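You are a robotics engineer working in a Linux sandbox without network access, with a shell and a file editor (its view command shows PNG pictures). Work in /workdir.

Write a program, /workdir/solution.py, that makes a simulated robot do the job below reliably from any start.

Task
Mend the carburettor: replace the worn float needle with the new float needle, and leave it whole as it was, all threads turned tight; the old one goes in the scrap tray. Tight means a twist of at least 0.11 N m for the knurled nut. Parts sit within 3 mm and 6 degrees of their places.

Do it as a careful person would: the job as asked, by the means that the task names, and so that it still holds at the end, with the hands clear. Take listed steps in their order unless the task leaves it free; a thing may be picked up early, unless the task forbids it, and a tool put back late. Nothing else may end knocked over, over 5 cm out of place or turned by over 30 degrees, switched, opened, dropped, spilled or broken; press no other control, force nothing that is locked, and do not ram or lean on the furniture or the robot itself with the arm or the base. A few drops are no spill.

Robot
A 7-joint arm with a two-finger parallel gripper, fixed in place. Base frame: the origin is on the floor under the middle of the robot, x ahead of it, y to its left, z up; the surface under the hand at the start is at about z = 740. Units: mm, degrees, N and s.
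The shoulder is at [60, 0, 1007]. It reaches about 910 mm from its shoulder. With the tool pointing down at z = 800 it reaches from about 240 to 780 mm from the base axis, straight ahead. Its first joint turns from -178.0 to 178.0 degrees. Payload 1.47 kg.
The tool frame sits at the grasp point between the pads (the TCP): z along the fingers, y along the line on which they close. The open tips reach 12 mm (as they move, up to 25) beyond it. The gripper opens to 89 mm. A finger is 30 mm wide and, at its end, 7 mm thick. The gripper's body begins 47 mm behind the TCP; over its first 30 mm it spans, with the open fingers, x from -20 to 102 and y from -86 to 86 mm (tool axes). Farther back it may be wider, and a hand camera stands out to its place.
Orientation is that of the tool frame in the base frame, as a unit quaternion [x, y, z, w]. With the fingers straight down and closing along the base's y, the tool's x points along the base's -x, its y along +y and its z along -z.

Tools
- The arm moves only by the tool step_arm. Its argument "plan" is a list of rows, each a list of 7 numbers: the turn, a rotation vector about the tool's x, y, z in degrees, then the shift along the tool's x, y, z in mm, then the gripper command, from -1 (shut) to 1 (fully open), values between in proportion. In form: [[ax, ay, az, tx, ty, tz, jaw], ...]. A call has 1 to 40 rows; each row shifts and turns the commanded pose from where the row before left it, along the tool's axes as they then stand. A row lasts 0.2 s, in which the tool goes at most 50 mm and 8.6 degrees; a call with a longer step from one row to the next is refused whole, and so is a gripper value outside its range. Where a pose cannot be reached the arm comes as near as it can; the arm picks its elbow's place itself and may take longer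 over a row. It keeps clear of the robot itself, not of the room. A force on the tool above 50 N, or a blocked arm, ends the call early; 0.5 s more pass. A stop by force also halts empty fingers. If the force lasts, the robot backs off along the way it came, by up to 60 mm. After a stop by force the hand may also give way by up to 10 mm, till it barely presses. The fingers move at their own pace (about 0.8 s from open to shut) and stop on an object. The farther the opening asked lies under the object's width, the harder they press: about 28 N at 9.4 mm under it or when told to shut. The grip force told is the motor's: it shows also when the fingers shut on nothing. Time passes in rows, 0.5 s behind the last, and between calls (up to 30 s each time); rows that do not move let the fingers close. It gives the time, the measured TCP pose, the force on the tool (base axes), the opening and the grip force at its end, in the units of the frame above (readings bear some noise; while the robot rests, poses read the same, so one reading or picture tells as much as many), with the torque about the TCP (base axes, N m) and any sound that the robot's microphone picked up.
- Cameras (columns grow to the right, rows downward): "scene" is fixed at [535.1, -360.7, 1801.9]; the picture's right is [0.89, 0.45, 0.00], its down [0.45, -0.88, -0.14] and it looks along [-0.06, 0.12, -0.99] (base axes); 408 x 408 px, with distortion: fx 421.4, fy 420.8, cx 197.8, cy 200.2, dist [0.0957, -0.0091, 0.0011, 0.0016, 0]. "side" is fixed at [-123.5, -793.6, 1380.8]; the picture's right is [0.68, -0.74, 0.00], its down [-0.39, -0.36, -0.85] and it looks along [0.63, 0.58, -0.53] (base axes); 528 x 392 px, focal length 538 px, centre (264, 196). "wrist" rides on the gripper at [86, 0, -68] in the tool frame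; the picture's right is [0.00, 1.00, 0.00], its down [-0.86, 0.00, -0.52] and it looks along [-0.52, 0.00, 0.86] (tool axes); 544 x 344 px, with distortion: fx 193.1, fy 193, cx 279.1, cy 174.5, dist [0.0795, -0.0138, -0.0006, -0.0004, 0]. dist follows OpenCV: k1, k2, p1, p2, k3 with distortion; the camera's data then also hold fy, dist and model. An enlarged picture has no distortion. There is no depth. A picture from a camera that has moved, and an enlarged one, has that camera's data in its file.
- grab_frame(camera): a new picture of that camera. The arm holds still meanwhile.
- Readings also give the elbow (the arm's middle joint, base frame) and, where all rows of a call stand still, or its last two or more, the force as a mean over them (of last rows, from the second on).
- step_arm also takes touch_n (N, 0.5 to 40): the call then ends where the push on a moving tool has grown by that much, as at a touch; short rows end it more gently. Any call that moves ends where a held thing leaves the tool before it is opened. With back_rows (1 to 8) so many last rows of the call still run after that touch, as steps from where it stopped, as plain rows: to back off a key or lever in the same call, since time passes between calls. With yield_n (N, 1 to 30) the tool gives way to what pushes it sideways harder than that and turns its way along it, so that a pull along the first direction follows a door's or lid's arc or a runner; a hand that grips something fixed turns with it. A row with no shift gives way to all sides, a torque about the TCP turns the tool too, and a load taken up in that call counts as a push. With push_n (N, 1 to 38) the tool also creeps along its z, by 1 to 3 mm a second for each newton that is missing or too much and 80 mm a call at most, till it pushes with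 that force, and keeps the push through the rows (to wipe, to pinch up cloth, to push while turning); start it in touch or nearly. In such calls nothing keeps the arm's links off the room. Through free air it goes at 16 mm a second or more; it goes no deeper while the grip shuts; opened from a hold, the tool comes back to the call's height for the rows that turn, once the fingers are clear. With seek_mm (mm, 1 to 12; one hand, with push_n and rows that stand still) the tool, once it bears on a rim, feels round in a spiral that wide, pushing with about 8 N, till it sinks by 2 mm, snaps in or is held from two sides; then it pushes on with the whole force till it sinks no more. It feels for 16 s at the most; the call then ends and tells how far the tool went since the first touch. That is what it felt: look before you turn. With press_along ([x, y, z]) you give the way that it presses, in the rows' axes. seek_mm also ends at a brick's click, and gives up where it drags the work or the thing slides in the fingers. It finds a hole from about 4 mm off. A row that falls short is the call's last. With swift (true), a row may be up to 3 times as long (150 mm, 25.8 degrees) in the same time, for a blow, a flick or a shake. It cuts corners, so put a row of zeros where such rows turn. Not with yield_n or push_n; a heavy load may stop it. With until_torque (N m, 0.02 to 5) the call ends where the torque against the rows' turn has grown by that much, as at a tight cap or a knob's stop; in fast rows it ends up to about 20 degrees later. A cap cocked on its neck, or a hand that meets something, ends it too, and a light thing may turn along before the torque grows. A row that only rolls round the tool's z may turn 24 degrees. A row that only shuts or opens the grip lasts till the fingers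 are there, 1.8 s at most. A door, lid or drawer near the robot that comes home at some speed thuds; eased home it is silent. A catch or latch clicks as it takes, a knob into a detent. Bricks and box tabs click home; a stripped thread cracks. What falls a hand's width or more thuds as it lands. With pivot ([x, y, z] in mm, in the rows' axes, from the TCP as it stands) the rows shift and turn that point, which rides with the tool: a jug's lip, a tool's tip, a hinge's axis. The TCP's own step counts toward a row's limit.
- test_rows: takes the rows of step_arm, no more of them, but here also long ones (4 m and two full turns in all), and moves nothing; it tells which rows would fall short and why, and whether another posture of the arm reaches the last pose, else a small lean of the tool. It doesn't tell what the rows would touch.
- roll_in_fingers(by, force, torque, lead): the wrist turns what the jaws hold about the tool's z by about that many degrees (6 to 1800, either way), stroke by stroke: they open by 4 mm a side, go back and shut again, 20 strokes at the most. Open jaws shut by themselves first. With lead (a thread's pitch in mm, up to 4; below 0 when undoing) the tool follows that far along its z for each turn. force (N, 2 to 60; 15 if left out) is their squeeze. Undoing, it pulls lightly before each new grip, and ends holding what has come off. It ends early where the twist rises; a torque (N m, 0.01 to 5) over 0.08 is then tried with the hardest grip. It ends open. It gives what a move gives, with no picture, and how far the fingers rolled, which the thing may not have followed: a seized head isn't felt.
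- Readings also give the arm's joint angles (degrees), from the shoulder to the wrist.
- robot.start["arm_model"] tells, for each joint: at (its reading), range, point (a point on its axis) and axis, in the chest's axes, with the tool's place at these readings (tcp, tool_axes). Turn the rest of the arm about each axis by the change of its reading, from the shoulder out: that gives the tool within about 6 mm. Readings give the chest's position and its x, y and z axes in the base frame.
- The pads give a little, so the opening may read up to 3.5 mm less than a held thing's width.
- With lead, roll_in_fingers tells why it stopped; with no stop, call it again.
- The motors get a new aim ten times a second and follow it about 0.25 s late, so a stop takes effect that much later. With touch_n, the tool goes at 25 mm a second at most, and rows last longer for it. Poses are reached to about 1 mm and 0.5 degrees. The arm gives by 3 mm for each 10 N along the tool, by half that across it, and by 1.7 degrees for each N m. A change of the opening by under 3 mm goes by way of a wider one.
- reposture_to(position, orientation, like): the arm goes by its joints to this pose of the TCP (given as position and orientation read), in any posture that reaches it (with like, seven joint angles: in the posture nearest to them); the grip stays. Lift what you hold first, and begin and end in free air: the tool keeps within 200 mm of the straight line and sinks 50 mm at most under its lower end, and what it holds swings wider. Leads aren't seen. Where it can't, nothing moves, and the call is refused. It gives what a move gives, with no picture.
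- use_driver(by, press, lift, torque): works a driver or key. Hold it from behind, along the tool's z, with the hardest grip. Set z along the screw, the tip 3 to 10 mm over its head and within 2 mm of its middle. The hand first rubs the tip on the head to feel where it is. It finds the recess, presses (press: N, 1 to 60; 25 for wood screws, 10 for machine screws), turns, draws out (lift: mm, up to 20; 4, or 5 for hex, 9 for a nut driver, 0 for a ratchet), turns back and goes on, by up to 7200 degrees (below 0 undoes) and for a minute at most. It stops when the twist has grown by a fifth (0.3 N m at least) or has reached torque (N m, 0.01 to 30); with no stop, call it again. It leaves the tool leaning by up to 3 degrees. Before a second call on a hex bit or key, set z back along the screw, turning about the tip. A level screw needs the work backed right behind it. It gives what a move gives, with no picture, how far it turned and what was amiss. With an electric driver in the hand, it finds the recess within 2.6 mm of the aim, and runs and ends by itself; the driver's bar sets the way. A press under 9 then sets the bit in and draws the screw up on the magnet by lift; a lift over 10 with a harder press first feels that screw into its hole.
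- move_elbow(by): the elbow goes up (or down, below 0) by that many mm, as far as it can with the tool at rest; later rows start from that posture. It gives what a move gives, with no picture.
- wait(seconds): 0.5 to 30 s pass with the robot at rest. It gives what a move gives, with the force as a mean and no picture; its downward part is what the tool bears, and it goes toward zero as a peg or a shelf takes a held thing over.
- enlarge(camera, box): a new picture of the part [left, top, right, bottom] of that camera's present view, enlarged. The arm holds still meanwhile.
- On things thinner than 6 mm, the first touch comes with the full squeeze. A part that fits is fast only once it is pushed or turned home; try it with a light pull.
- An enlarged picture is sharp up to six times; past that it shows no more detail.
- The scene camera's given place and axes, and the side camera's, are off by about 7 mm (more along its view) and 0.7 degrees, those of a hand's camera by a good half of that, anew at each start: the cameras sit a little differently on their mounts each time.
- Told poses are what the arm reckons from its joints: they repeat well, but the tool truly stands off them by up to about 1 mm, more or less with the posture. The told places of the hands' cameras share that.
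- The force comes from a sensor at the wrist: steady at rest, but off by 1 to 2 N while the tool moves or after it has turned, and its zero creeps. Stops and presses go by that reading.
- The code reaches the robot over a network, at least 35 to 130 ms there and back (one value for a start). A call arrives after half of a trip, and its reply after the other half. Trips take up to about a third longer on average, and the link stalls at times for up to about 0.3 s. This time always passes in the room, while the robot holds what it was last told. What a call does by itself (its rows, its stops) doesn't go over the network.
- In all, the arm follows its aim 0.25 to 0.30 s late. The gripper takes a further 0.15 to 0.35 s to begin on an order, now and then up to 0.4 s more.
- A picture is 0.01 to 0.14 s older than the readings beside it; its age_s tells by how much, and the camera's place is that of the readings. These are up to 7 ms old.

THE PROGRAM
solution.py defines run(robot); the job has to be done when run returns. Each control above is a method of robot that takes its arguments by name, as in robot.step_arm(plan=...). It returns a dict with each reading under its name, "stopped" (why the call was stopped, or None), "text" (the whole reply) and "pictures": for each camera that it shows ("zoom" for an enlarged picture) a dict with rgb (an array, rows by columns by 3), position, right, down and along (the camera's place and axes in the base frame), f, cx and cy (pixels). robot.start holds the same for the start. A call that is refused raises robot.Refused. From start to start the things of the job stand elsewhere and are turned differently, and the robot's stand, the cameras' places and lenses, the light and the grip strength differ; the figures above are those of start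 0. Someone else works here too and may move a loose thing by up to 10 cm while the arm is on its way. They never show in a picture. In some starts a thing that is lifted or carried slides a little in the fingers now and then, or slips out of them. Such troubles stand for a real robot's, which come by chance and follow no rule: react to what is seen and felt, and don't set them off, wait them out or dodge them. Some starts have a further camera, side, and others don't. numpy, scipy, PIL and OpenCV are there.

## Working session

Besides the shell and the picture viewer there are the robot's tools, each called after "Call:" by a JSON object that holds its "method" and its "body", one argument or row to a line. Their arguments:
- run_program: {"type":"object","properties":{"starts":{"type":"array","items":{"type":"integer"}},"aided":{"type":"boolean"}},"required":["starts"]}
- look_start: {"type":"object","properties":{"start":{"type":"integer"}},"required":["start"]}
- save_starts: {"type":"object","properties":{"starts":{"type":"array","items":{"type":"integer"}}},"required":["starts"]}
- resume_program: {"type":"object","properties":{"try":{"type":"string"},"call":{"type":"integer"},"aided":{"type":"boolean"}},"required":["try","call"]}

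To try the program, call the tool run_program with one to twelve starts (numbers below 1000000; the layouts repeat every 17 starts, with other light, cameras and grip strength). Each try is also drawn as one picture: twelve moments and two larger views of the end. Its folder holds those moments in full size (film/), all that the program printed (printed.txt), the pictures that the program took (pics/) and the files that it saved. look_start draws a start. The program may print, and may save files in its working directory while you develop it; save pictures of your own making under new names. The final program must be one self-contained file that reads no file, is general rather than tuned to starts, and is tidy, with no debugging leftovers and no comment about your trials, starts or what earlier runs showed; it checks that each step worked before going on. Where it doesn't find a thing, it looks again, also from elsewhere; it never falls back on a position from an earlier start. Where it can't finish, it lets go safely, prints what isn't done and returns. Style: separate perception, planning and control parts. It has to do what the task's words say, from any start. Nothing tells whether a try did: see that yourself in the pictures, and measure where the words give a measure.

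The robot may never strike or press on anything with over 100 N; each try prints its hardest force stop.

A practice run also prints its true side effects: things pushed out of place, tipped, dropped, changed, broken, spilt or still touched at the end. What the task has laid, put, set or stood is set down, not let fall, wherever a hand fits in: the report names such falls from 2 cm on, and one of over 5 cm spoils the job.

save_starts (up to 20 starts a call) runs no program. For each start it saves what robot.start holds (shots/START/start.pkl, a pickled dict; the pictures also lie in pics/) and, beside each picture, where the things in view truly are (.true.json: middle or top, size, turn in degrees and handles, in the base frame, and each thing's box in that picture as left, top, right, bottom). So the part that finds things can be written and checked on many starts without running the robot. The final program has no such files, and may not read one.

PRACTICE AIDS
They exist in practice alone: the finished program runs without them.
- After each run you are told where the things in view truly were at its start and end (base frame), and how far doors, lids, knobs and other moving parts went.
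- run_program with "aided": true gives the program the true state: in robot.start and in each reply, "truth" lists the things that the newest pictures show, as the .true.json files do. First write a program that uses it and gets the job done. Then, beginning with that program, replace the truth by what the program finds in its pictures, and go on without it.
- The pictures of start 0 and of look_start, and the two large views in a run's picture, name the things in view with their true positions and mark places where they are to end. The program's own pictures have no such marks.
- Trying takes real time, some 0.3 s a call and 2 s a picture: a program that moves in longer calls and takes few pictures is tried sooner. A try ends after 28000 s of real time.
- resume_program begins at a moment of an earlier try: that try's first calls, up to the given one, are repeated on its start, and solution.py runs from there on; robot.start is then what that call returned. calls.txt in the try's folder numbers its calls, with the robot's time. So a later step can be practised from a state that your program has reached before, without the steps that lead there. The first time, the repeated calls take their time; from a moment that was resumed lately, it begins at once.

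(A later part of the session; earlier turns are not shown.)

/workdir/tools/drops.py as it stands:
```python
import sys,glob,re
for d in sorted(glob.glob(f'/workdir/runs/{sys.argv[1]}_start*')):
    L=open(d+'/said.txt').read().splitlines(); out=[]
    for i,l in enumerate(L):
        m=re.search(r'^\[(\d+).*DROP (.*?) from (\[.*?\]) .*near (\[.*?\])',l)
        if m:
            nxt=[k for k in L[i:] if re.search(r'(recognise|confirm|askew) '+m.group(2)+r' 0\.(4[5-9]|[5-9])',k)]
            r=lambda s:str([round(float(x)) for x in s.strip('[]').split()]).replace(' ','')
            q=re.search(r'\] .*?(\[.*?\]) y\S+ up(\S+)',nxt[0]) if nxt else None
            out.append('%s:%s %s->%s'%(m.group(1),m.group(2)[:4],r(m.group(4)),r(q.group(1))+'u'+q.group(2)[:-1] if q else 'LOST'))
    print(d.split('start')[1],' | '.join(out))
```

Call:
{"method": "run_program", "body": {
  "starts": [133,139,140,141,142,143,144,145,146,147,148,149]
}}

```text
start 133: the program ran to its end; ended at 769 s after 378 calls; force stops 0; side effects: none; picture: runs/032_start133/film.png
truly, at the start (base frame, mm): new float needle middle [348.0, 369.0, 743.0], turned -141.0 degrees; float chamber middle [417.0, 297.0, 829.0], turned -45.0 degrees; knurled nut middle [417.0, 297.0, 854.0], turned -45.0 degrees; carb scrap top [537.0, 134.0, 744.0], turned -45.0 degrees; needle block middle [332.0, 453.0, 750.0], turned -45.0 degrees; scrap tray middle [537.0, 134.0, 752.0], turned -45.0 degrees
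truly, at the end (base frame, mm): float chamber middle [417.0, 298.0, 829.0], turned -45.0 degrees; knurled nut middle [417.0, 297.0, 854.0], turned -123.0 degrees; worn float needle middle [538.0, 136.0, 754.0], turned -76.0 degrees; carb scrap top [537.0, 134.0, 744.0], turned -45.0 degrees; needle block middle [332.0, 453.0, 750.0], turned -45.0 degrees; scrap tray middle [537.0, 134.0, 752.0], turned -45.0 degrees; carburettor leaflet middle [753.0, 152.0, 873.0], turned -46.0 degrees
Trying again: the arm stopped: dropped on purpose.
Trying again: the arm stopped: dropped on purpose.
[378 t769] END cpu 51 j3max 36 j7max 152

start 139: the program ran to its end; ended at 635 s after 337 calls; force stops 0; side effects: carb bowl is still touched; picture: runs/032_start139/film.png
truly, at the start (base frame, mm): new float needle middle [472.0, 432.0, 750.0], turned -162.0 degrees; float chamber middle [523.0, 191.0, 829.0], turned -45.0 degrees; knurled nut middle [523.0, 191.0, 854.0], turned -45.0 degrees; carb scrap top [578.0, 289.0, 744.0], turned 62.0 degrees; needle block middle [438.0, 346.0, 750.0], turned -45.0 degrees; scrap tray middle [578.0, 289.0, 752.0], turned 62.0 degrees
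truly, at the end (base frame, mm): twin float middle [523.0, 190.0, 824.0], turned -45.0 degrees; float chamber middle [354.0, 279.0, 772.0], turned 0.0 degrees; knurled nut middle [537.0, 351.0, 747.0], turned 162.0 degrees; carb scrap top [579.0, 289.0, 744.0], turned 63.0 degrees; needle block middle [438.0, 346.0, 750.0], turned -45.0 degrees; scrap tray middle [579.0, 289.0, 752.0], turned 63.0 degrees
Trying again: the arm stopped: dropped on purpose.
Trying again: the arm stopped: dropped on purpose.
Trying again: the arm stopped: dropped on purpose.
Trying again: something is in the way of the chamber.
Trying again: something is in the way of the chamber.
Trying again: something is in the way of the chamber.
Trying again: something is in the way of the chamber.
Trying again: something is in the way of the chamber.
Trying again: something is in the way of the chamber.
Trying again: something is in the way of the chamber.
Trying again: something is in the way of the chamber.
Trying again: something is in the way of the chamber.
Trying again: something is in the way of the chamber.
Stopped: too many tries went wrong. Not done: put the chamber back; screw the nut tight.
The hand is not clear of the work: something is in the way of the chamber.
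[337 t635] END cpu 50 j3max 34 j7max 162

start 140: the program ran to its end; ended at 872 s after 463 calls; force stops 0; side effects: none; picture: runs/032_start140/film.png
truly, at the start (base frame, mm): new float needle middle [414.0, -184.0, 743.0], turned -89.0 degrees; float chamber middle [455.0, -85.0, 829.0], turned -90.0 degrees; knurled nut middle [455.0, -85.0, 854.0], turned -90.0 degrees; carb scrap top [425.0, -285.0, 744.0], turned -90.0 degrees; needle block middle [505.0, 85.0, 750.0], turned -90.0 degrees
truly, at the end (base frame, mm): float chamber middle [455.0, -85.0, 829.0], turned -90.0 degrees; knurled nut middle [455.0, -85.0, 854.0], turned -12.0 degrees; worn float needle middle [424.0, -286.0, 754.0], turned -120.0 degrees; carb scrap top [425.0, -285.0, 744.0], turned -90.0 degrees; needle block middle [505.0, 85.0, 750.0], turned -90.0 degrees; scrap tray middle [425.0, -285.0, 752.0], turned -90.0 degrees; carburettor leaflet middle [591.0, -412.0, 873.0], turned -89.0 degrees
Trying again: the arm stopped: dropped on purpose.
Trying again: the arm stopped: dropped on purpose.
Trying again: the arm stopped: dropped on purpose.
[463 t872] END cpu 54 j3max 56 j7max 162

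start 141: the program ran to its end; ended at 1215 s after 609 calls; force stops 0; side effects: none; picture: runs/032_start141/film.png
truly, at the start (base frame, mm): float chamber middle [405.0, -185.0, 829.0], turned -90.0 degrees; knurled nut middle [405.0, -185.0, 854.0], turned -90.0 degrees; carb scrap top [375.0, -385.0, 744.0], turned -90.0 degrees; scrap tray middle [375.0, -385.0, 752.0], turned -90.0 degrees; carburettor leaflet middle [541.0, -518.0, 873.0], turned -90.0 degrees
truly, at the end (base frame, mm): float chamber middle [405.0, -185.0, 829.0], turned -90.0 degrees; knurled nut middle [405.0, -185.0, 854.0], turned -158.0 degrees; worn float needle middle [375.0, -384.0, 754.0], turned -120.0 degrees; carb scrap top [375.0, -385.0, 744.0], turned -90.0 degrees; needle block middle [455.0, -15.0, 750.0], turned -90.0 degrees; scrap tray middle [375.0, -385.0, 752.0], turned -90.0 degrees; carburettor leaflet middle [541.0, -518.0, 873.0], turned -90.0 degrees
[104 t198] step_arm STOPPED: stopped in row 5: the held thing left the tool; the commanded pose is now the measured one
Trying again: the arm stopped: stopped in row 5: the held thing left the tool; the commanded pose is now the measured one.
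[187 t357] step_arm STOPPED: stopped in row 1: the held thing left the tool; the commanded pose is now the measured one
Trying again: the arm stopped: stopped in row 1: the held thing left the tool; the commanded pose is now the measured one.
Trying again: the arm stopped: dropped on purpose.
[291 t576] step_arm STOPPED: stopped in row 12: the held thing left the tool; the commanded pose is now the measured one
Trying again: the arm stopped: dropped on purpose.
Trying again: the arm stopped: dropped on purpose.
Trying again: the arm stopped: dropped on purpose.
[476 t955] step_arm STOPPED: stopped in row 10: the held thing left the tool; the commanded pose is now the measured one
Trying again: the arm stopped: stopped in row 10: the held thing left the tool; the commanded pose is now the measured one.
[609 t1215] END cpu 78 j3max 62 j7max 158

start 142: the program ran to its end; ended at 1029 s after 555 calls; force stops 0; side effects: none; picture: runs/032_start142/film.png
truly, at the start (base frame, mm): float chamber middle [488.0, 297.0, 829.0], turned -45.0 degrees; knurled nut middle [488.0, 297.0, 854.0], turned -45.0 degrees; carb scrap top [608.0, 134.0, 744.0], turned -45.0 degrees; needle block middle [403.0, 453.0, 750.0], turned -45.0 degrees
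truly, at the end (base frame, mm): new float needle middle [438.0, 342.0, 755.0], turned 31.0 degrees; twin float middle [237.0, 405.0, 752.0], turned -2.0 degrees; float chamber middle [488.0, 297.0, 829.0], turned -45.0 degrees; knurled nut middle [503.0, 418.0, 751.0], turned 131.0 degrees; worn float needle middle [609.0, 140.0, 747.0], turned -45.0 degrees; carb scrap top [608.0, 135.0, 744.0], turned -45.0 degrees; scrap tray middle [608.0, 135.0, 752.0], turned -45.0 degrees; needle block middle [403.0, 453.0, 750.0], turned -45.0 degrees; carburettor leaflet middle [822.0, 152.0, 873.0], turned -45.0 degrees
Trying again: the arm stopped: dropped on purpose.
Trying again: the arm stopped: dropped on purpose.
Trying again: the arm stopped: dropped on purpose.
Trying again: the arm stopped: dropped on purpose.
Trying again: the arm stopped: dropped on purpose.
Trying again: the arm stopped: dropped on purpose.
[383 t727] step_arm STOPPED: stopped in row 22: the held thing left the tool; the commanded pose is now the measured one
Trying again: the arm stopped: stopped in row 22: the held thing left the tool; the commanded pose is now the measured one.
Stopped: the new needle is nowhere to be seen. Not done: put the new needle in; put the float back; put the chamber back; screw the nut tight.
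[555 t1029] END cpu 120 j3max 98 j7max 156

start 143: the program ran to its end; ended at 1744 s after 878 calls; force stops 0; side effects: none; picture: runs/032_start143/film.png
truly, at the start (base frame, mm): new float needle middle [499.0, 173.0, 750.0], turned -126.0 degrees; float chamber middle [453.0, 262.0, 829.0], turned -45.0 degrees; knurled nut middle [453.0, 262.0, 854.0], turned -45.0 degrees; carb scrap top [516.0, 362.0, 744.0], turned -138.0 degrees; scrap tray middle [516.0, 362.0, 752.0], turned -138.0 degrees; needle block middle [368.0, 417.0, 750.0], turned -45.0 degrees; carburettor leaflet middle [729.0, 145.0, 873.0], turned -46.0 degrees
truly, at the end (base frame, mm): float chamber middle [453.0, 262.0, 829.0], turned -45.0 degrees; knurled nut middle [453.0, 262.0, 854.0], turned 57.0 degrees; worn float needle middle [518.0, 360.0, 748.0], turned -48.0 degrees; carb scrap top [516.0, 362.0, 744.0], turned -138.0 degrees; scrap tray middle [516.0, 362.0, 752.0], turned -138.0 degrees; needle block middle [368.0, 417.0, 750.0], turned -45.0 degrees; carburettor leaflet middle [729.0, 145.0, 873.0], turned -46.0 degrees
[116 t223] step_arm STOPPED: stopped in row 1: the held thing left the tool; the commanded pose is now the measured one
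Trying again: the arm stopped: stopped in row 1: the held thing left the tool; the commanded pose is now the measured one.
Trying again: the arm stopped: dropped on purpose.
Trying again: the arm stopped: dropped on purpose.
Trying again: the arm stopped: dropped on purpose.
Trying again: the arm stopped: dropped on purpose.
Trying again: the arm stopped: dropped on purpose.
[511 t1040] step_arm STOPPED: stopped in row 17: the held thing left the tool; the commanded pose is now the measured one
Trying again: the arm stopped: stopped in row 17: the held thing left the tool; the commanded pose is now the measured one.
Trying again: the chamber does not go into its place.
[650 t1290] step_arm STOPPED: stopped in row 10: the held thing left the tool; the commanded pose is now the measured one
Trying again: the arm stopped: stopped in row 10: the held thing left the tool; the commanded pose is now the measured one.
[878 t1744] END cpu 130 j3max 51 j7max 158

start 144: the program ran to its end; ended at 457 s after 234 calls; force stops 0; side effects: none; picture: runs/032_start144/film.png
truly, at the start (base frame, mm): new float needle middle [403.0, 307.0, 750.0], turned -21.0 degrees; float chamber middle [488.0, 297.0, 829.0], turned -45.0 degrees; knurled nut middle [488.0, 297.0, 854.0], turned -45.0 degrees; carb scrap top [552.0, 380.0, 744.0], turned -149.0 degrees; needle block middle [403.0, 453.0, 750.0], turned -45.0 degrees; scrap tray middle [552.0, 380.0, 752.0], turned -149.0 degrees; carburettor leaflet middle [710.0, 112.0, 873.0], turned -63.0 degrees
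truly, at the end (base frame, mm): new float needle middle [425.0, 287.0, 744.0], turned 48.0 degrees; twin float middle [287.0, 330.0, 766.0], turned 162.0 degrees; float chamber middle [265.0, 414.0, 757.0], turned -90.0 degrees; knurled nut middle [362.0, 383.0, 747.0], turned 6.0 degrees; carb scrap top [552.0, 380.0, 744.0], turned -149.0 degrees; needle block middle [403.0, 453.0, 750.0], turned -45.0 degrees; scrap tray middle [552.0, 380.0, 752.0], turned -149.0 degrees; carburettor leaflet middle [710.0, 112.0, 873.0], turned -63.0 degrees
Trying again: the arm stopped: dropped on purpose.
Stopped: the hand cannot get at the new needle. Not done: put the new needle in; put the float back; put the chamber back; screw the nut tight.
[234 t457] END cpu 61 j3max 33 j7max 154

start 145: the program ran to its end; ended at 997 s after 522 calls; force stops 0; side effects: none; picture: runs/032_start145/film.png
truly, at the start (base frame, mm): new float needle middle [443.0, 18.0, 750.0], turned -99.0 degrees; float chamber middle [405.0, -235.0, 829.0], turned -90.0 degrees; knurled nut middle [405.0, -235.0, 854.0], turned -90.0 degrees; carb scrap top [375.0, -435.0, 744.0], turned -90.0 degrees; needle block middle [455.0, -65.0, 750.0], turned -90.0 degrees; scrap tray middle [375.0, -435.0, 752.0], turned -90.0 degrees
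truly, at the end (base frame, mm): float chamber middle [405.0, -235.0, 829.0], turned -90.0 degrees; knurled nut middle [405.0, -235.0, 854.0], turned -154.0 degrees; worn float needle middle [374.0, -434.0, 754.0], turned -120.0 degrees; carb scrap top [375.0, -435.0, 744.0], turned -90.0 degrees; needle block middle [455.0, -65.0, 750.0], turned -90.0 degrees; scrap tray middle [375.0, -435.0, 752.0], turned -90.0 degrees; carburettor leaflet middle [549.0, -580.0, 873.0], turned -90.0 degrees
Trying again: the arm stopped: dropped on purpose.
Trying again: the arm stopped: dropped on purpose.
[206 t390] step_arm STOPPED: stopped in row 16: the held thing left the tool; the commanded pose is now the measured one
Trying again: the arm stopped: dropped on purpose.
Trying again: the arm stopped: dropped on purpose.
[522 t997] END cpu 69 j3max 73 j7max 157

start 146: the program ran to its end; ended at 1351 s after 683 calls; force stops 1, the hardest at 50 N; side effects: none; picture: runs/032_start146/film.png
truly, at the start (base frame, mm): new float needle middle [99.0, 563.0, 743.0], turned -105.0 degrees; float chamber middle [185.0, 505.0, 829.0], turned 0.0 degrees; knurled nut middle [185.0, 505.0, 854.0], turned 0.0 degrees; carb scrap top [385.0, 475.0, 744.0], turned 0.0 degrees; scrap tray middle [385.0, 475.0, 752.0], turned 0.0 degrees
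truly, at the end (base frame, mm): float chamber middle [185.0, 505.0, 829.0], turned 0.0 degrees; knurled nut middle [185.0, 505.0, 854.0], turned -5.0 degrees; worn float needle middle [385.0, 474.0, 754.0], turned 0.0 degrees; carb scrap top [385.0, 475.0, 744.0], turned 0.0 degrees; needle block middle [15.0, 560.0, 750.0], turned 4.0 degrees; scrap tray middle [385.0, 475.0, 752.0], turned 0.0 degrees; carburettor leaflet middle [530.0, 649.0, 873.0], turned 0.0 degrees
Trying again: the arm stopped: dropped on purpose.
Trying again: the arm stopped: dropped on purpose.
Trying again: the arm stopped: dropped on purpose.
Trying again: the arm stopped: dropped on purpose.
[318 t615] step_arm STOPPED: stopped in row 1: the force on the tool passed its limit at 50 N (the readings are from after the stop); the commanded pose is now the measured one
Trying again: the fingers have not closed on the new needle.
Trying again: the arm stopped: dropped on purpose.
[492 t975] step_arm STOPPED: stopped in row 13: the held thing left the tool; the commanded pose is now the measured one
Trying again: the arm stopped: stopped in row 13: the held thing left the tool; the commanded pose is now the measured one.
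Trying again: the arm stopped: dropped on purpose.
Trying again: the arm stopped: dropped on purpose.
[683 t1351] END cpu 118 j3max 48 j7max 156

start 147: the program ran to its end; ended at 745 s after 391 calls; force stops 0; side effects: none; picture: runs/032_start147/film.png
truly, at the start (base frame, mm): new float needle middle [430.0, -86.0, 750.0], turned -33.0 degrees; float chamber middle [455.0, -235.0, 829.0], turned -90.0 degrees; knurled nut middle [455.0, -235.0, 854.0], turned -90.0 degrees; carb scrap top [425.0, -435.0, 744.0], turned -90.0 degrees; scrap tray middle [425.0, -435.0, 752.0], turned -90.0 degrees; carburettor leaflet middle [594.0, -567.0, 873.0], turned -89.0 degrees; needle block middle [505.0, -65.0, 750.0], turned -90.0 degrees
truly, at the end (base frame, mm): float chamber middle [455.0, -234.0, 829.0], turned -90.0 degrees; knurled nut middle [455.0, -235.0, 854.0], turned 114.0 degrees; worn float needle middle [423.0, -435.0, 754.0], turned -120.0 degrees; carb scrap top [425.0, -435.0, 744.0], turned -90.0 degrees; needle block middle [505.0, -66.0, 750.0], turned -91.0 degrees; scrap tray middle [425.0, -435.0, 752.0], turned -90.0 degrees; carburettor leaflet middle [594.0, -567.0, 873.0], turned -89.0 degrees
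Trying again: the arm stopped: dropped on purpose.
Trying again: the arm stopped: dropped on purpose.
Trying again: the arm stopped: dropped on purpose.
[391 t745] END cpu 41 j3max 86 j7max 161

start 148: the program ran to its end; ended at 565 s after 331 calls; force stops 0; side effects: none; picture: runs/032_start148/film.png
truly, at the start (base frame, mm): float chamber middle [155.0, -488.0, 829.0], turned -135.0 degrees; knurled nut middle [155.0, -488.0, 854.0], turned -135.0 degrees; carb scrap top [-7.0, -608.0, 744.0], turned -135.0 degrees; needle block middle [311.0, -403.0, 750.0], turned -135.0 degrees
truly, at the end (base frame, mm): new float needle middle [176.0, -405.0, 750.0], turned -2.0 degrees; twin float middle [153.0, -323.0, 752.0], turned -131.0 degrees; float chamber middle [356.0, -265.0, 757.0], turned -150.0 degrees; knurled nut middle [240.0, -361.0, 747.0], turned 33.0 degrees; worn float needle middle [142.0, -497.0, 824.0], turned -135.0 degrees; carb scrap top [-7.0, -608.0, 744.0], turned -135.0 degrees; scrap tray middle [-7.0, -608.0, 752.0], turned -135.0 degrees; needle block middle [311.0, -403.0, 750.0], turned -135.0 degrees
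Trying again: the arm stopped: dropped on purpose.
Trying again: the arm stopped: dropped on purpose.
Trying again: the fingers met something on their way to the worn needle.
Trying again: the fingers met something on their way to the worn needle.
Stopped: the worn needle is nowhere to be seen. Not done: put the worn needle in the scrap tray; put the new needle in; put the float back; put the chamber back; screw the nut tight.
[331 t565] END cpu 65 j3max 67 j7max 127

start 149: the program ran to its end; ended at 712 s after 374 calls; force stops 0; side effects: carb needle on the floor; picture: runs/032_start149/film.png
truly, at the start (base frame, mm): new float needle middle [487.0, 275.0, 743.0], turned 146.0 degrees; float chamber middle [453.0, 332.0, 829.0], turned -45.0 degrees; knurled nut middle [453.0, 332.0, 854.0], turned -45.0 degrees; carb scrap top [573.0, 170.0, 744.0], turned -45.0 degrees; needle block middle [368.0, 488.0, 750.0], turned -45.0 degrees
truly, at the end (base frame, mm): twin float middle [337.0, 265.0, 752.0], turned -13.0 degrees; float chamber middle [229.0, 449.0, 757.0], turned 0.0 degrees; knurled nut middle [324.0, 418.0, 747.0], turned -81.0 degrees; worn float needle middle [571.0, 169.0, 754.0], turned -75.0 degrees; carb scrap top [573.0, 170.0, 744.0], turned -45.0 degrees; needle block middle [368.0, 488.0, 750.0], turned -45.0 degrees; scrap tray middle [573.0, 170.0, 752.0], turned -45.0 degrees
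Trying again: the arm stopped: dropped on purpose.
Trying again: the arm stopped: dropped on purpose.
Stopped: the new needle is nowhere to be seen. Not done: put the new needle in; put the float back; put the chamber back; screw the nut tight.
[374 t712] END cpu 83 j3max 68 j7max 135
```

```bash
cd /workdir; ls runs | tail -3; python3 tools/drops.py 032; f(){ sed 's/true tilt None//; s/the commanded pose.*//' | grep -v "note_loose\|STOPPED\|recover done" | cut -c1-140; }; echo; grep -n "DROP cham" runs/032_start139/said.txt | cut -c1-100; tail -32 runs/032_start139/said.txt | f | head -12; echo; grep -v "^   #" runs/032_start146/log.txt | awk '$1>=314 && $1<=321' | cut -c1-175 | sed 's/step_arm //; s/_follow<//'; sed -n '/^\[30[5-9]/,/^\[33/p' runs/032_start146/said.txt | f | head
```

```text
032_start147
032_start148
032_start149
133 131:nut [-210,-30,140]->[-224,-60,14]u-1.0 | 258:cham [-301,2,151]->[-277,18,0]u1.0
139 106:nut [-150,-30,112]->[-103,123,-1]u1.0 | 154:floa [131,-71,86]->[136,-76,0]u1.0 | 248:cham [-94,-42,151]->[-173,-96,34]u-1.0
140 131:nut [-210,-30,57]->[-204,-32,11]u0.0 | 244:floa [-51,123,132]->[-51,119,0]u1.0 | 283:cham [-218,-11,151]->[-298,-98,35]u-1.0
141 224:cham [-300,75,156]->[-301,76,0]u1.0 | 291:new  [24,0,150]->[-153,124,4]u0.0 | 360:new  [-255,53,119]->[-245,49,4]u0.0 | 450:floa [-18,25,155]->[-37,146,0]u1.0
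142 101:nut [-150,-30,140]->[-75,90,11]u0.0 | 147:floa [-259,-109,64]->[-254,-102,0]u1.0 | 169:worn [50,-4,152]->[16,0,69]u1.0 | 260:new  [18,-60,150]->[33,-112,4]u0.0 | 334:new  [-99,-10,171]->[-88,-14,4]u0.0
143 167:cham [-240,-75,151]->[-229,-74,0]u1.0 | 209:worn [-1,-92,151]->[-74,-82,4]u0.0 | 342:new  [56,-58,139]->[70,-55,4]u0.0
144 150:floa [-66,4,155]->[-158,-129,25]u0.0
145 133:cham [-300,120,59]->[-276,97,0]u1.0 | 206:new  [-2,-90,150]->[-80,8,4]u0.0 | 244:new  [-293,20,67]->[-245,12,4]u0.0
146 101:nut [-150,-30,168]->[-192,10,14]u-1.0 | 198:new  [-263,20,54]->[-229,13,3]u0.0 | 251:new  [-221,-38,172]->[-236,-47,-1]u1.0 | 268:cham [-273,14,151]->[-211,134,34]u-1.0 | 473:floa [-157,-60,132]->[-155,-56,0]u1.0 | 569:nut [-160,-36,57]->[-151,-28,14]u-1.0 | 601:nut [-152,-9,114]->[-153,-11,0]u1.0
147 122:cham [-270,0,151]->[-273,74,0]u1.0 | 280:nut [-210,-30,170]->[-208,-30,11]u0.0 | 309:nut [-258,0,142]->[-257,7,0]u1.0
148 149:floa [-216,-88,155]->[-116,-119,0]u1.0 | 193:worn [24,0,150]->[16,-1,71]u1.0
149 210:new  [78,-14,127]->[69,-31,3]u0.0

45:[248 t485] DROP chamber from [-165.1  -73.9   58.5]  near [-94.3 -42.2 151. ] 
[292 t581] lower chamber [-165.   -75.    -0.5] y75 up1.00 yaw -15 tilt 70 short 28.4
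[295 t585] slide_in_hand chamber 0.24 shift [-0.  0. -0.]  d078
[296 t586] lower chamber [-165.   -75.    -0.5] y75 up1.00 yaw -15 tilt 70 short 28.3
[296 t586] RAISE in recover Mishap('something is in the way of the chamber')
[299 t590] slide_in_hand chamber 0.25 shift [-0.  0. -0.]  d079
[300 t591] lower chamber [-165.   -75.    -0.5] y75 up1.00 yaw -15 tilt 70 short 28.3
[300 t591] RAISE in recover Mishap('something is in the way of the chamber')
[303 t594] slide_in_hand chamber 0.49 shift [  2.6   0.  -13.3]  d080
[305 t597] lower chamber [-165.   -75.    -0.5] y75 up1.00 yaw -15 tilt 70 short 35.2
[305 t597] RAISE in recover Mishap('something is in the way of the chamber')
[308 t600] slide_in_hand chamber 0.51 shift [-0.6 -0.   0.2]  d081
[310 t602] lower chamber [-165.   -75.    -0.5] y75 up1.00 yaw -15 tilt 70 short 31.4

315 t607 set_opening<set_opening<reach_for<take n1 {} p[216.9 479.6 907.7] a[120.3  -0.2] F[ 0.   0.2 -0.1] T[0.04, -0.01, 0.02] op20.5 g0 j[  4.4 -47.6] 
316 t611 follow<go<try_travel n19 {} p[-56.8 462.3 806.2] a[120.7  -0.3] F[0.  0.2 0. ] T[0.02, 0.0, 0.02] op20.5 g0 j[ 17.8 -10.6] 
317 t614 follow<feel<land n10 {'touch_n': 3.0} p[-56.8 462.1 776.6] a[120.7  -0.3] F[0.  0.  0.1] T[0.01, -0.01, 0.0] op20.5 g0 j[16.9 -8.9] 
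318 t615 set_opening<squeeze<take<g n1 {} p[-56.9 462.9 777.2] a[120.7   0. ] F[-0.3 -0.5  0. ] T[0.04, -0.05, 0.0] op0.0 g21 j[16.8 -8.7] stopped in row 1: the force
319 t616 set_opening<release<recover<g n1 {} p[-57.  463.  777.1] a[120.7   0. ] F[-0.1 -0.1  0. ] T[0.01, -0.02, 0.0] op19.6 g0 j[16.8 -8.7] 
320 t618 follow<go<release n4 {} p[-56.8 462.9 807.8] a[120.5   0.1] F[0. 0. 0.] T[0.02, 0.0, 0.0] op19.6 g0 j[ 18.4 -10.2] 
321 t620 follow<go<try_travel n8 {} p[-36.8 430.9 836.1] a[120.7   0. ] F[ 0.  -0.1  0. ] T[0.02, 0.0, 0.0] op19.6 g0 j[ 19.9 -15.1] 
[306 t590] recognise new needle 0.00    next - d090
[310 t598] recognise new needle 0.00    next - d092
[314 t605] confirm new needle 0.63 [16.3 -0.1 69.6] y-0 up1.00  d094
[314 t605] recognise new needle 0.00    next - d094
[318 t615] RAISE in take Mishap('the fingers have not closed on the new needle')
[324 t624] recognise new needle 0.65 [-237.   -45.5    3.1] y99 up0.00   next 0.45/0 d096
[329 t639] recognise chamber 0.65 [-211.9  134.    34.1] y-25 up-1.00   next 0.64/1 d098
[334 t655] take chamber yaw -115 tilt -20 op 70.0
```

```bash
cd /workdir && wc -l src/*.py && ls tools runs | head -80 && cat tools/dev.sh
```

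```text
   24 src/00_head.py
  117 src/10_geometry.py
   17 src/20_parts.py
   69 src/22_shapes.py
   98 src/24_things.py
  114 src/30_perception.py
  108 src/31_plan.py
  192 src/32_outline.py
  195 src/40_planning.py
   77 src/42_routes.py
  146 src/44_moves.py
  114 src/50_control.py
  193 src/52_scout.py
  232 src/54_handler.py
  162 src/60_job.py
 1858 total
runs:
002_start0
003_start0
004_start0
005_start0
006_start0
007_start0
008_start0
009_start0
010_start0
011_start0
012_start0
013_start0
014_start0
014_start7
015_start2
015_start3
015_start4
015_start5
015_start8
016_start1
016_start10
016_start11
016_start12
016_start13
016_start14
016_start15
016_start16
016_start6
016_start9
017_start2
017_start3
018_start2
018_start4
019_start4
019_start5
020_start5
021_start5
022_start0
022_start1
022_start2
022_start3
022_start4
022_start6
023_start10
023_start11
023_start12
023_start13
023_start14
023_start15
023_start16
023_start7
023_start8
023_start9
024_start1
024_start13
024_start16
024_start2
024_start3
024_start9
025_start100
025_start101
025_start102
025_start105
026_start106
026_start107
026_start108
026_start109
026_start110
026_start111
026_start112
026_start113
026_start114
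026_start115
026_start116
026_start117
027_start0
028_start0
029_start114
029_start116
#!/bin/bash
# solution.py = src + hooks (+ optional extra file)
cd /workdir; cat src/*.py tools/hook.py tools/hook2.py $1 > solution.py; python3 -m py_compile solution.py
```

```bash
cd /workdir && cat src/50_control.py src/52_scout.py
```

```text
# ======================================================================================================
# Control
# ======================================================================================================

class Arm:
    """Moves the tool through poses of the base frame and keeps the last readings."""

    def __init__(self, robot):
        self.robot = robot
        self.jaw = 1.0
        self.read(robot.start)
        self.aim = self.pose

    def read(self, reply):
        self.reply = reply
        self.pose = rigid(Rotation.from_quat(reply["orientation"]).as_matrix(), reply["position"])
        self.opening = reply["opening"]
        self.joints = np.array(reply["joint angles"])
        self.grip_force = reply["gripper_force"]

    @property
    def yaw(self):
        return hand_angles(self.pose)[0]

    def follow(self, poses, stride=40.0, swing=8.0, **stops):
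        """Goes through the poses; tells why it stopped on the way, or None."""
        path = [self.aim]
        for pose in poses:
            last = path[-1]
            count = int(np.ceil(max(distance(last, pose) / stride, angle_between(last, pose) / swing, 1)))
            path += [between(last, pose, done / count) for done in range(1, count + 1)]
        steps = [inverse(one) @ other for one, other in zip(path, path[1:])]
        rows = [[*Rotation.from_matrix(step[:3, :3]).as_rotvec(degrees=True).tolist(), *step[:3, 3].tolist(), self.jaw]
                for step in steps]
        for first in range(0, len(rows), 40):
            self.read(self.robot.step_arm(plan=rows[first:first + 40], **stops))
            if self.reply["stopped"]:
                self.aim = self.pose
                return self.reply["stopped"]
        self.aim = path[-1]
        return None

    def go(self, *poses, **options):
        """Goes through the poses, where nothing is expected to be in the way."""
        reason = self.follow(poses, **options)
        if reason:
            raise Mishap(f"the arm stopped: {reason}")

    def settle(self):
        """In free air: keeps the reckoned aim from drifting away from the readings."""
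        astray = distance(self.aim, self.pose) > 2 or angle_between(self.aim, self.pose) > 1.5
        self.aim = between(self.aim, self.pose, 1.0 if astray else 0.1)

    def feel(self, goal, force=3.0, stride=1.5):
        """Creeps to the goal; tells whether it touched something before it got there."""
        start = self.aim
        reason = self.follow([goal], stride, touch_n=force)
        if reason and "as much as was asked" not in reason:
            raise Mishap(f"the arm stopped: {reason}")
        if reason:
            line = place_of(goal) - place_of(start)
            self.aim = between(start, goal, (place_of(self.pose) - place_of(start)) @ line / (line @ line + 1e-9))
        return bool(reason)

    def set_opening(self, opening):
        self.jaw = float(np.clip(2 * opening / FULL_OPENING - 1, -1, 1))
        self.read(self.robot.step_arm(plan=[[0, 0, 0, 0, 0, 0, self.jaw]]))

    def reposture(self, pose, joints):
        self.read(self.robot.reposture_to(position=pose[:3, 3].tolist(), like=joints.tolist(),
                                          orientation=Rotation.from_matrix(pose[:3, :3]).as_quat().tolist()))
        self.aim = self.pose

    def raise_elbow(self):
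        """The elbow drifts to the side on the way; this brings it back over the line from shoulder to wrist."""
        for _ in range(2):
            if 30 < abs(self.joints[2]) < 90:
                self.read(self.robot.move_elbow(by=200))


class Pilot:
    """Takes the hand from place to place, clear of the things in the room."""

    def __init__(self, arm, room):
        self.arm, self.room = arm, room

    def set_opening(self, opening):
        """Moves the empty fingers, after rising as far as they need for it."""
        pose, sweep = self.arm.aim, np.linspace(self.arm.opening, opening, 6)
        while min(self.room.clearance(pose, gap) for gap in sweep) < 4 and pose[2, 3] < BENCH + 200:
            pose = shift(z=10) @ pose
        if pose is not self.arm.aim:
            self.arm.go(pose)
        self.arm.set_opening(opening)

    def travel(self, goals, load=None):
        if not self.try_travel(goals, load):
            raise Mishap("there is no clear way for the hand")

    def try_travel(self, goals, load=None):
        """Goes to the first of the goals to which there is a clear way; tells whether there was one."""
        for goal in islice(goals, 6):
            corners = route(self.room, self.arm.aim, goal, self.arm.opening, load)
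            if corners:
                legs = [glide(self.room.kinematics, start, end, 30.0, 7.5)[1:] + [end, end]
                        for start, end in zip(corners, corners[1:])
                        if distance(start, end) + angle_between(start, end) > 0.1]
                self.arm.go(*chain(*legs), goal)
                self.arm.raise_elbow()
                self.arm.settle()
                return True
        return False


Guess = namedtuple("Guess", "pose radius exact", defaults=(22.0, False))


class Scout:
    """Moves the hand camera about to find things, and notes them in the room."""

    def __init__(self, arm, eyes, room, pilot):
        self.arm, self.eyes, self.room, self.pilot = arm, eyes, room, pilot

    # ---- The first survey ----

    def survey(self):
        """Finds the bench and everything that stands on it."""
        for guess in self.carburettor_guesses():
            for hand in islice(overlooks(self.room, self.eyes.mount, place_of(guess), yaw_of(guess) + 90), 1):
                self.swing_to(hand)
                if self.note_furniture():
                    self.eyes.calibrate()
                    self.note_furniture()
                    self.note_loose_furniture()
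                    self.room.put(NEW_NEEDLE, self.spot(NEW_NEEDLE, 1)[0].pose, 8)
                    self.feel_floor()
                    self.measure_carburettor()
                    return
        raise Trouble("the carburettor is nowhere to be seen")

    def carburettor_guesses(self):
        """Its likeliest places in the first pictures, then places all round the robot."""
        matches = []
        for camera, picture in self.eyes.first.items():
            plan = Plan([self.eyes.view_of(camera, picture)], SHOULDER, 750, 5)
            matches += plan.search(CARB.shape, all_round())
        yield from (match.pose for match in sorted(matches, key=lambda match: -match.score))
        for azimuth in (0, 50, -50, 100, -100, 145, -145):
            yield upright((*SHOULDER[:2], BENCH), azimuth) @ upright((470, 0, 0), -90)

    def swing_to(self, hand):
        """Goes to a high pose by a way that passes over anything on the bench."""
        height = BENCH + 380
        self.arm.go(at_height(self.arm.aim, max(height, self.arm.aim[2, 3])))
        high = at_height(hand, max(height, hand[2, 3]))
        self.arm.reposture(high, self.room.kinematics.posture(hand))
        self.arm.go(hand)

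    def note_furniture(self):
        """Notes what the camera sees from high up; tells whether the carburettor is among it."""
        room, view = self.room, self.eyes.picture()
        plan = Plan([view], place_of(view.pose), 600, 4)
        carb = plan.search(CARB.shape, all_round(step=10))[0]
        if carb.score < 0.3:
            return False
        room.bench, room.half_width = plan.bench()
        room.bench = room.bench @ shift(x=carry(inverse(room.bench), place_of(carb.pose))[0])
        room.put(WALL, room.bench @ shift(y=room.half_width), 4)
        leaflet = plan.footprint(LEAFLET.corners, all_round(step=3, span=180), room.on_bench(plan.points(BENCH), 60))
        if leaflet.score > 0.2:
            room.put(LEAFLET, leaflet.pose, 6)
        self.note_carburettor(self.sharpen(CARB, carb.pose), 3)
        return True

    def note_loose_furniture(self):
        """Notes the tray and the block, which somebody may have moved; gives those that it sees."""
        room, view = self.room, self.eyes.picture()
        plan = Plan([view], place_of(view.pose), 500, 4)
        matches = {thing: plan.search(thing.shape, attitudes_of(thing, UPRIGHT), room.floor,
                                      allowed=room.on_bench(plan.points(room.floor), 20))[0] for thing in (TRAY, BLOCK)}
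        seen = [thing for thing, match in matches.items() if match.score > 0.35]
        for thing in seen:
            room.put(thing, self.sharpen(thing, matches[thing].pose), 3)
        return seen

    def sharpen(self, thing, pose):
        view = self.eyes.close_up(carry(pose, thing.middle), thing.radius + 20)
        return fit_outline([(view, thing.shape)], pose, (9, 9, 0, 0, 0, 10)).pose

    def note_carburettor(self, pose, margin):
        self.room.put(CARB, pose, margin)
        for part in (WORN_NEEDLE, FLOAT, CHAMBER, NUT):
            self.room.put(part, self.room.home(part), margin)

    def feel_floor(self):
        """Touches the bench, to know its height in the arm's own reckoning."""
        self.arm.set_opening(20)
        reach = tip_reach(20)
        places = (hand_pose(carry(place, (0, 0, reach + 6)), yaw_of(self.room.bench) + 90)
                  for place in free_places(self.room, NUT, UPRIGHT)[::12])
        self.pilot.travel(hand for hand in places if self.room.allows(hand, 20, caution=2.5))
        if not self.arm.feel(shift(z=-12) @ self.arm.aim, 2.0, 1.0):
            raise Trouble("the bench is not where it was seen")
        self.room.floor = self.arm.pose[2, 3] - reach
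        self.arm.go(shift(z=26) @ self.arm.aim)

    def measure_carburettor(self):
        pose = at_height(self.room.poses[CARB], self.room.floor)
        top = carry(self.room.home(CHAMBER), box((-35, 35), (-29, 29), [35]))
        views = [view for yaw in (0, 90, 180) for view in self.look(top, 70, yaw_of(pose) + yaw, [CARB, CHAMBER, NUT])]
        fit = fit_outline([(view, CARB.shape) for view in views], pose, (5, 5, 0.5, 0, 0, 4))
        if fit.support < 0.35:
            raise Trouble("the carburettor does not look as it should")
        self.note_carburettor(fit.pose, 1)

    # ---- Finding a loose part ----

    def look(self, points, radius, yaw, ignore):
        """A close picture of the points from the free side that is nearest to a yaw, in a list; or none."""
        hands = vantages(self.room, self.eyes.mount, points, 165, yaw, self.arm.opening, ignore)
        return [self.eyes.close_up(points.mean(0), radius)] if self.pilot.try_travel(hands) else []

    def look_twice(self, thing, middle, radius):
        """Close pictures of a part's place from two sides."""
        points = middle + 0.3 * thing.radius * box((-1, 1), (-1, 1), [0])
        ignore = [other for other, solids in self.room.obstacles.items()
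                  if other is thing or any(solid.heights(points).max(0).min() < 2 for solid in solids)]
        views = self.look(points, radius, self.arm.yaw, ignore)
        return views and views + self.look(points, radius, self.arm.yaw + np.copysign(90, self.arm.joints[6]), ignore)

    def overlook(self, point):
        """Takes the camera high over a point; tells whether it could."""
        return self.pilot.try_travel(overlooks(self.room, self.eyes.mount, point, yaw_of(self.room.poses[CARB]) + 90))

    def spot(self, thing, count):
        """The likeliest places of a part, as the camera sees them from high up."""
        room, eye = self.room, place_of(self.arm.pose @ self.eyes.mount)
        below = at_height(shift(*eye) @ turn("z", self.arm.yaw), room.floor)
        tiles = [self.eyes.close_up(point, 125) for point in carry(below, box((-105, 105), (-170, 170), [0]))]
        plan = Plan(tiles, eye, 340, max(1.1, thing.radius / 12))
        points = plan.points(room.floor + 6)
        allowed = room.on_bench(points, thing.radius / 2) & room.in_sight(eye, points, [thing])
        attitudes = [attitude for rest in thing.rests for attitude in attitudes_of(thing, rest, 30)]
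        return plan.search(thing.shape, attitudes, room.floor, count, 2 * thing.radius, allowed)

    def inspect(self, thing, guess, follow=True):
        """Looks closely round a place where the part may be; and again, if it shows at the edge of the pictures."""
        room, middle = self.room, carry(guess.pose, thing.middle)
        floor, ground = room.ground(thing, guess.pose)
        room.put(thing, guess.pose, 8)
        views = self.look_twice(thing, middle + (0, 0, 3), thing.radius + guess.radius)
        if not views:
            return MISS

        def free(points):
            return (room.distances(points, [thing]) > -1) & room.on_bench(points, thing.radius / 3)

        def credible(fit):
            if thing in NEEDLES and room.at_home(thing, fit.pose):
                return is_seat_filled(views, room.home(thing))
            return is_plausible(views, thing, fit.pose)

        fits = confirm(views, thing, guess.pose) if ground == "grey" and guess.exact else []
        if not any(map(credible, fits)):
            crooked = ground == "grey" and thing.period
            fits = [askew(views, thing, guess.pose)] if crooked else recognise(
                views, thing, middle, floor, ground, free, guess.radius)
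        fit = likeliest(filter(credible, fits))
        off_centre = fit.support > 0.35 and np.linalg.norm(carry(fit.pose, thing.middle)[:2] - middle[:2]) > 35
        return self.inspect(thing, Guess(fit.pose), False) if off_centre and follow else fit

    def guesses(self, thing):
        """Where the part was last, its likeliest places all over the bench, and the tops of other things."""
        room = self.room
        points = list(carry(room.poses[CARB], [(0, -20, 0), (150, -60, 0), (-200, 0, 0), (-40, 110, 0), (60, -130, 0)]))
        if thing in room.poses:
            points.insert(0, place_of(room.poses[thing]))
            yield Guess(room.poses[thing], exact=True)
        for count, point in enumerate(points):
            room.remove(thing)
            if self.overlook(point):
                self.note_loose_furniture()
                yield from (Guess(match.pose) for match in self.spot(thing, 3) if match.score > 0.3)
            if count == 0:
                yield Guess(room.home(thing), exact=True)
                yield from (Guess(at_height(pose, height), 45) for pose, height, _ in room.ledges(thing))

    def locate(self, thing):
        """Where a part is now.  The longer the search, the fainter the best likeness may be."""
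        best, last = MISS, self.room.poses.get(thing, UPRIGHT)
        for count, guess in enumerate(self.guesses(thing)):
            best = likeliest([best, self.inspect(thing, guess)])
            if best.support > max(0.47 - 0.006 * count, 0.38):
                pose = min(thing.twins(best.pose, 360), key=lambda twin: angle_between(twin, last))
                self.room.put(thing, self.room.seated(thing, pose))
                return self.room.poses[thing]
        raise Trouble(f"the {thing.name} is nowhere to be seen")

    def locate_tray(self):
        room = self.room
        points = [(0, -20, 0), (200, -40, 0), (-40, 110, 0), (-200, 0, 0)]
        for point in [place_of(room.poses.get(TRAY, room.poses[CARB])), *carry(room.poses[CARB], points)]:
            if self.overlook(point) and TRAY in self.note_loose_furniture():
                return room.poses[TRAY]
        raise Trouble("the scrap tray is nowhere to be seen")
```

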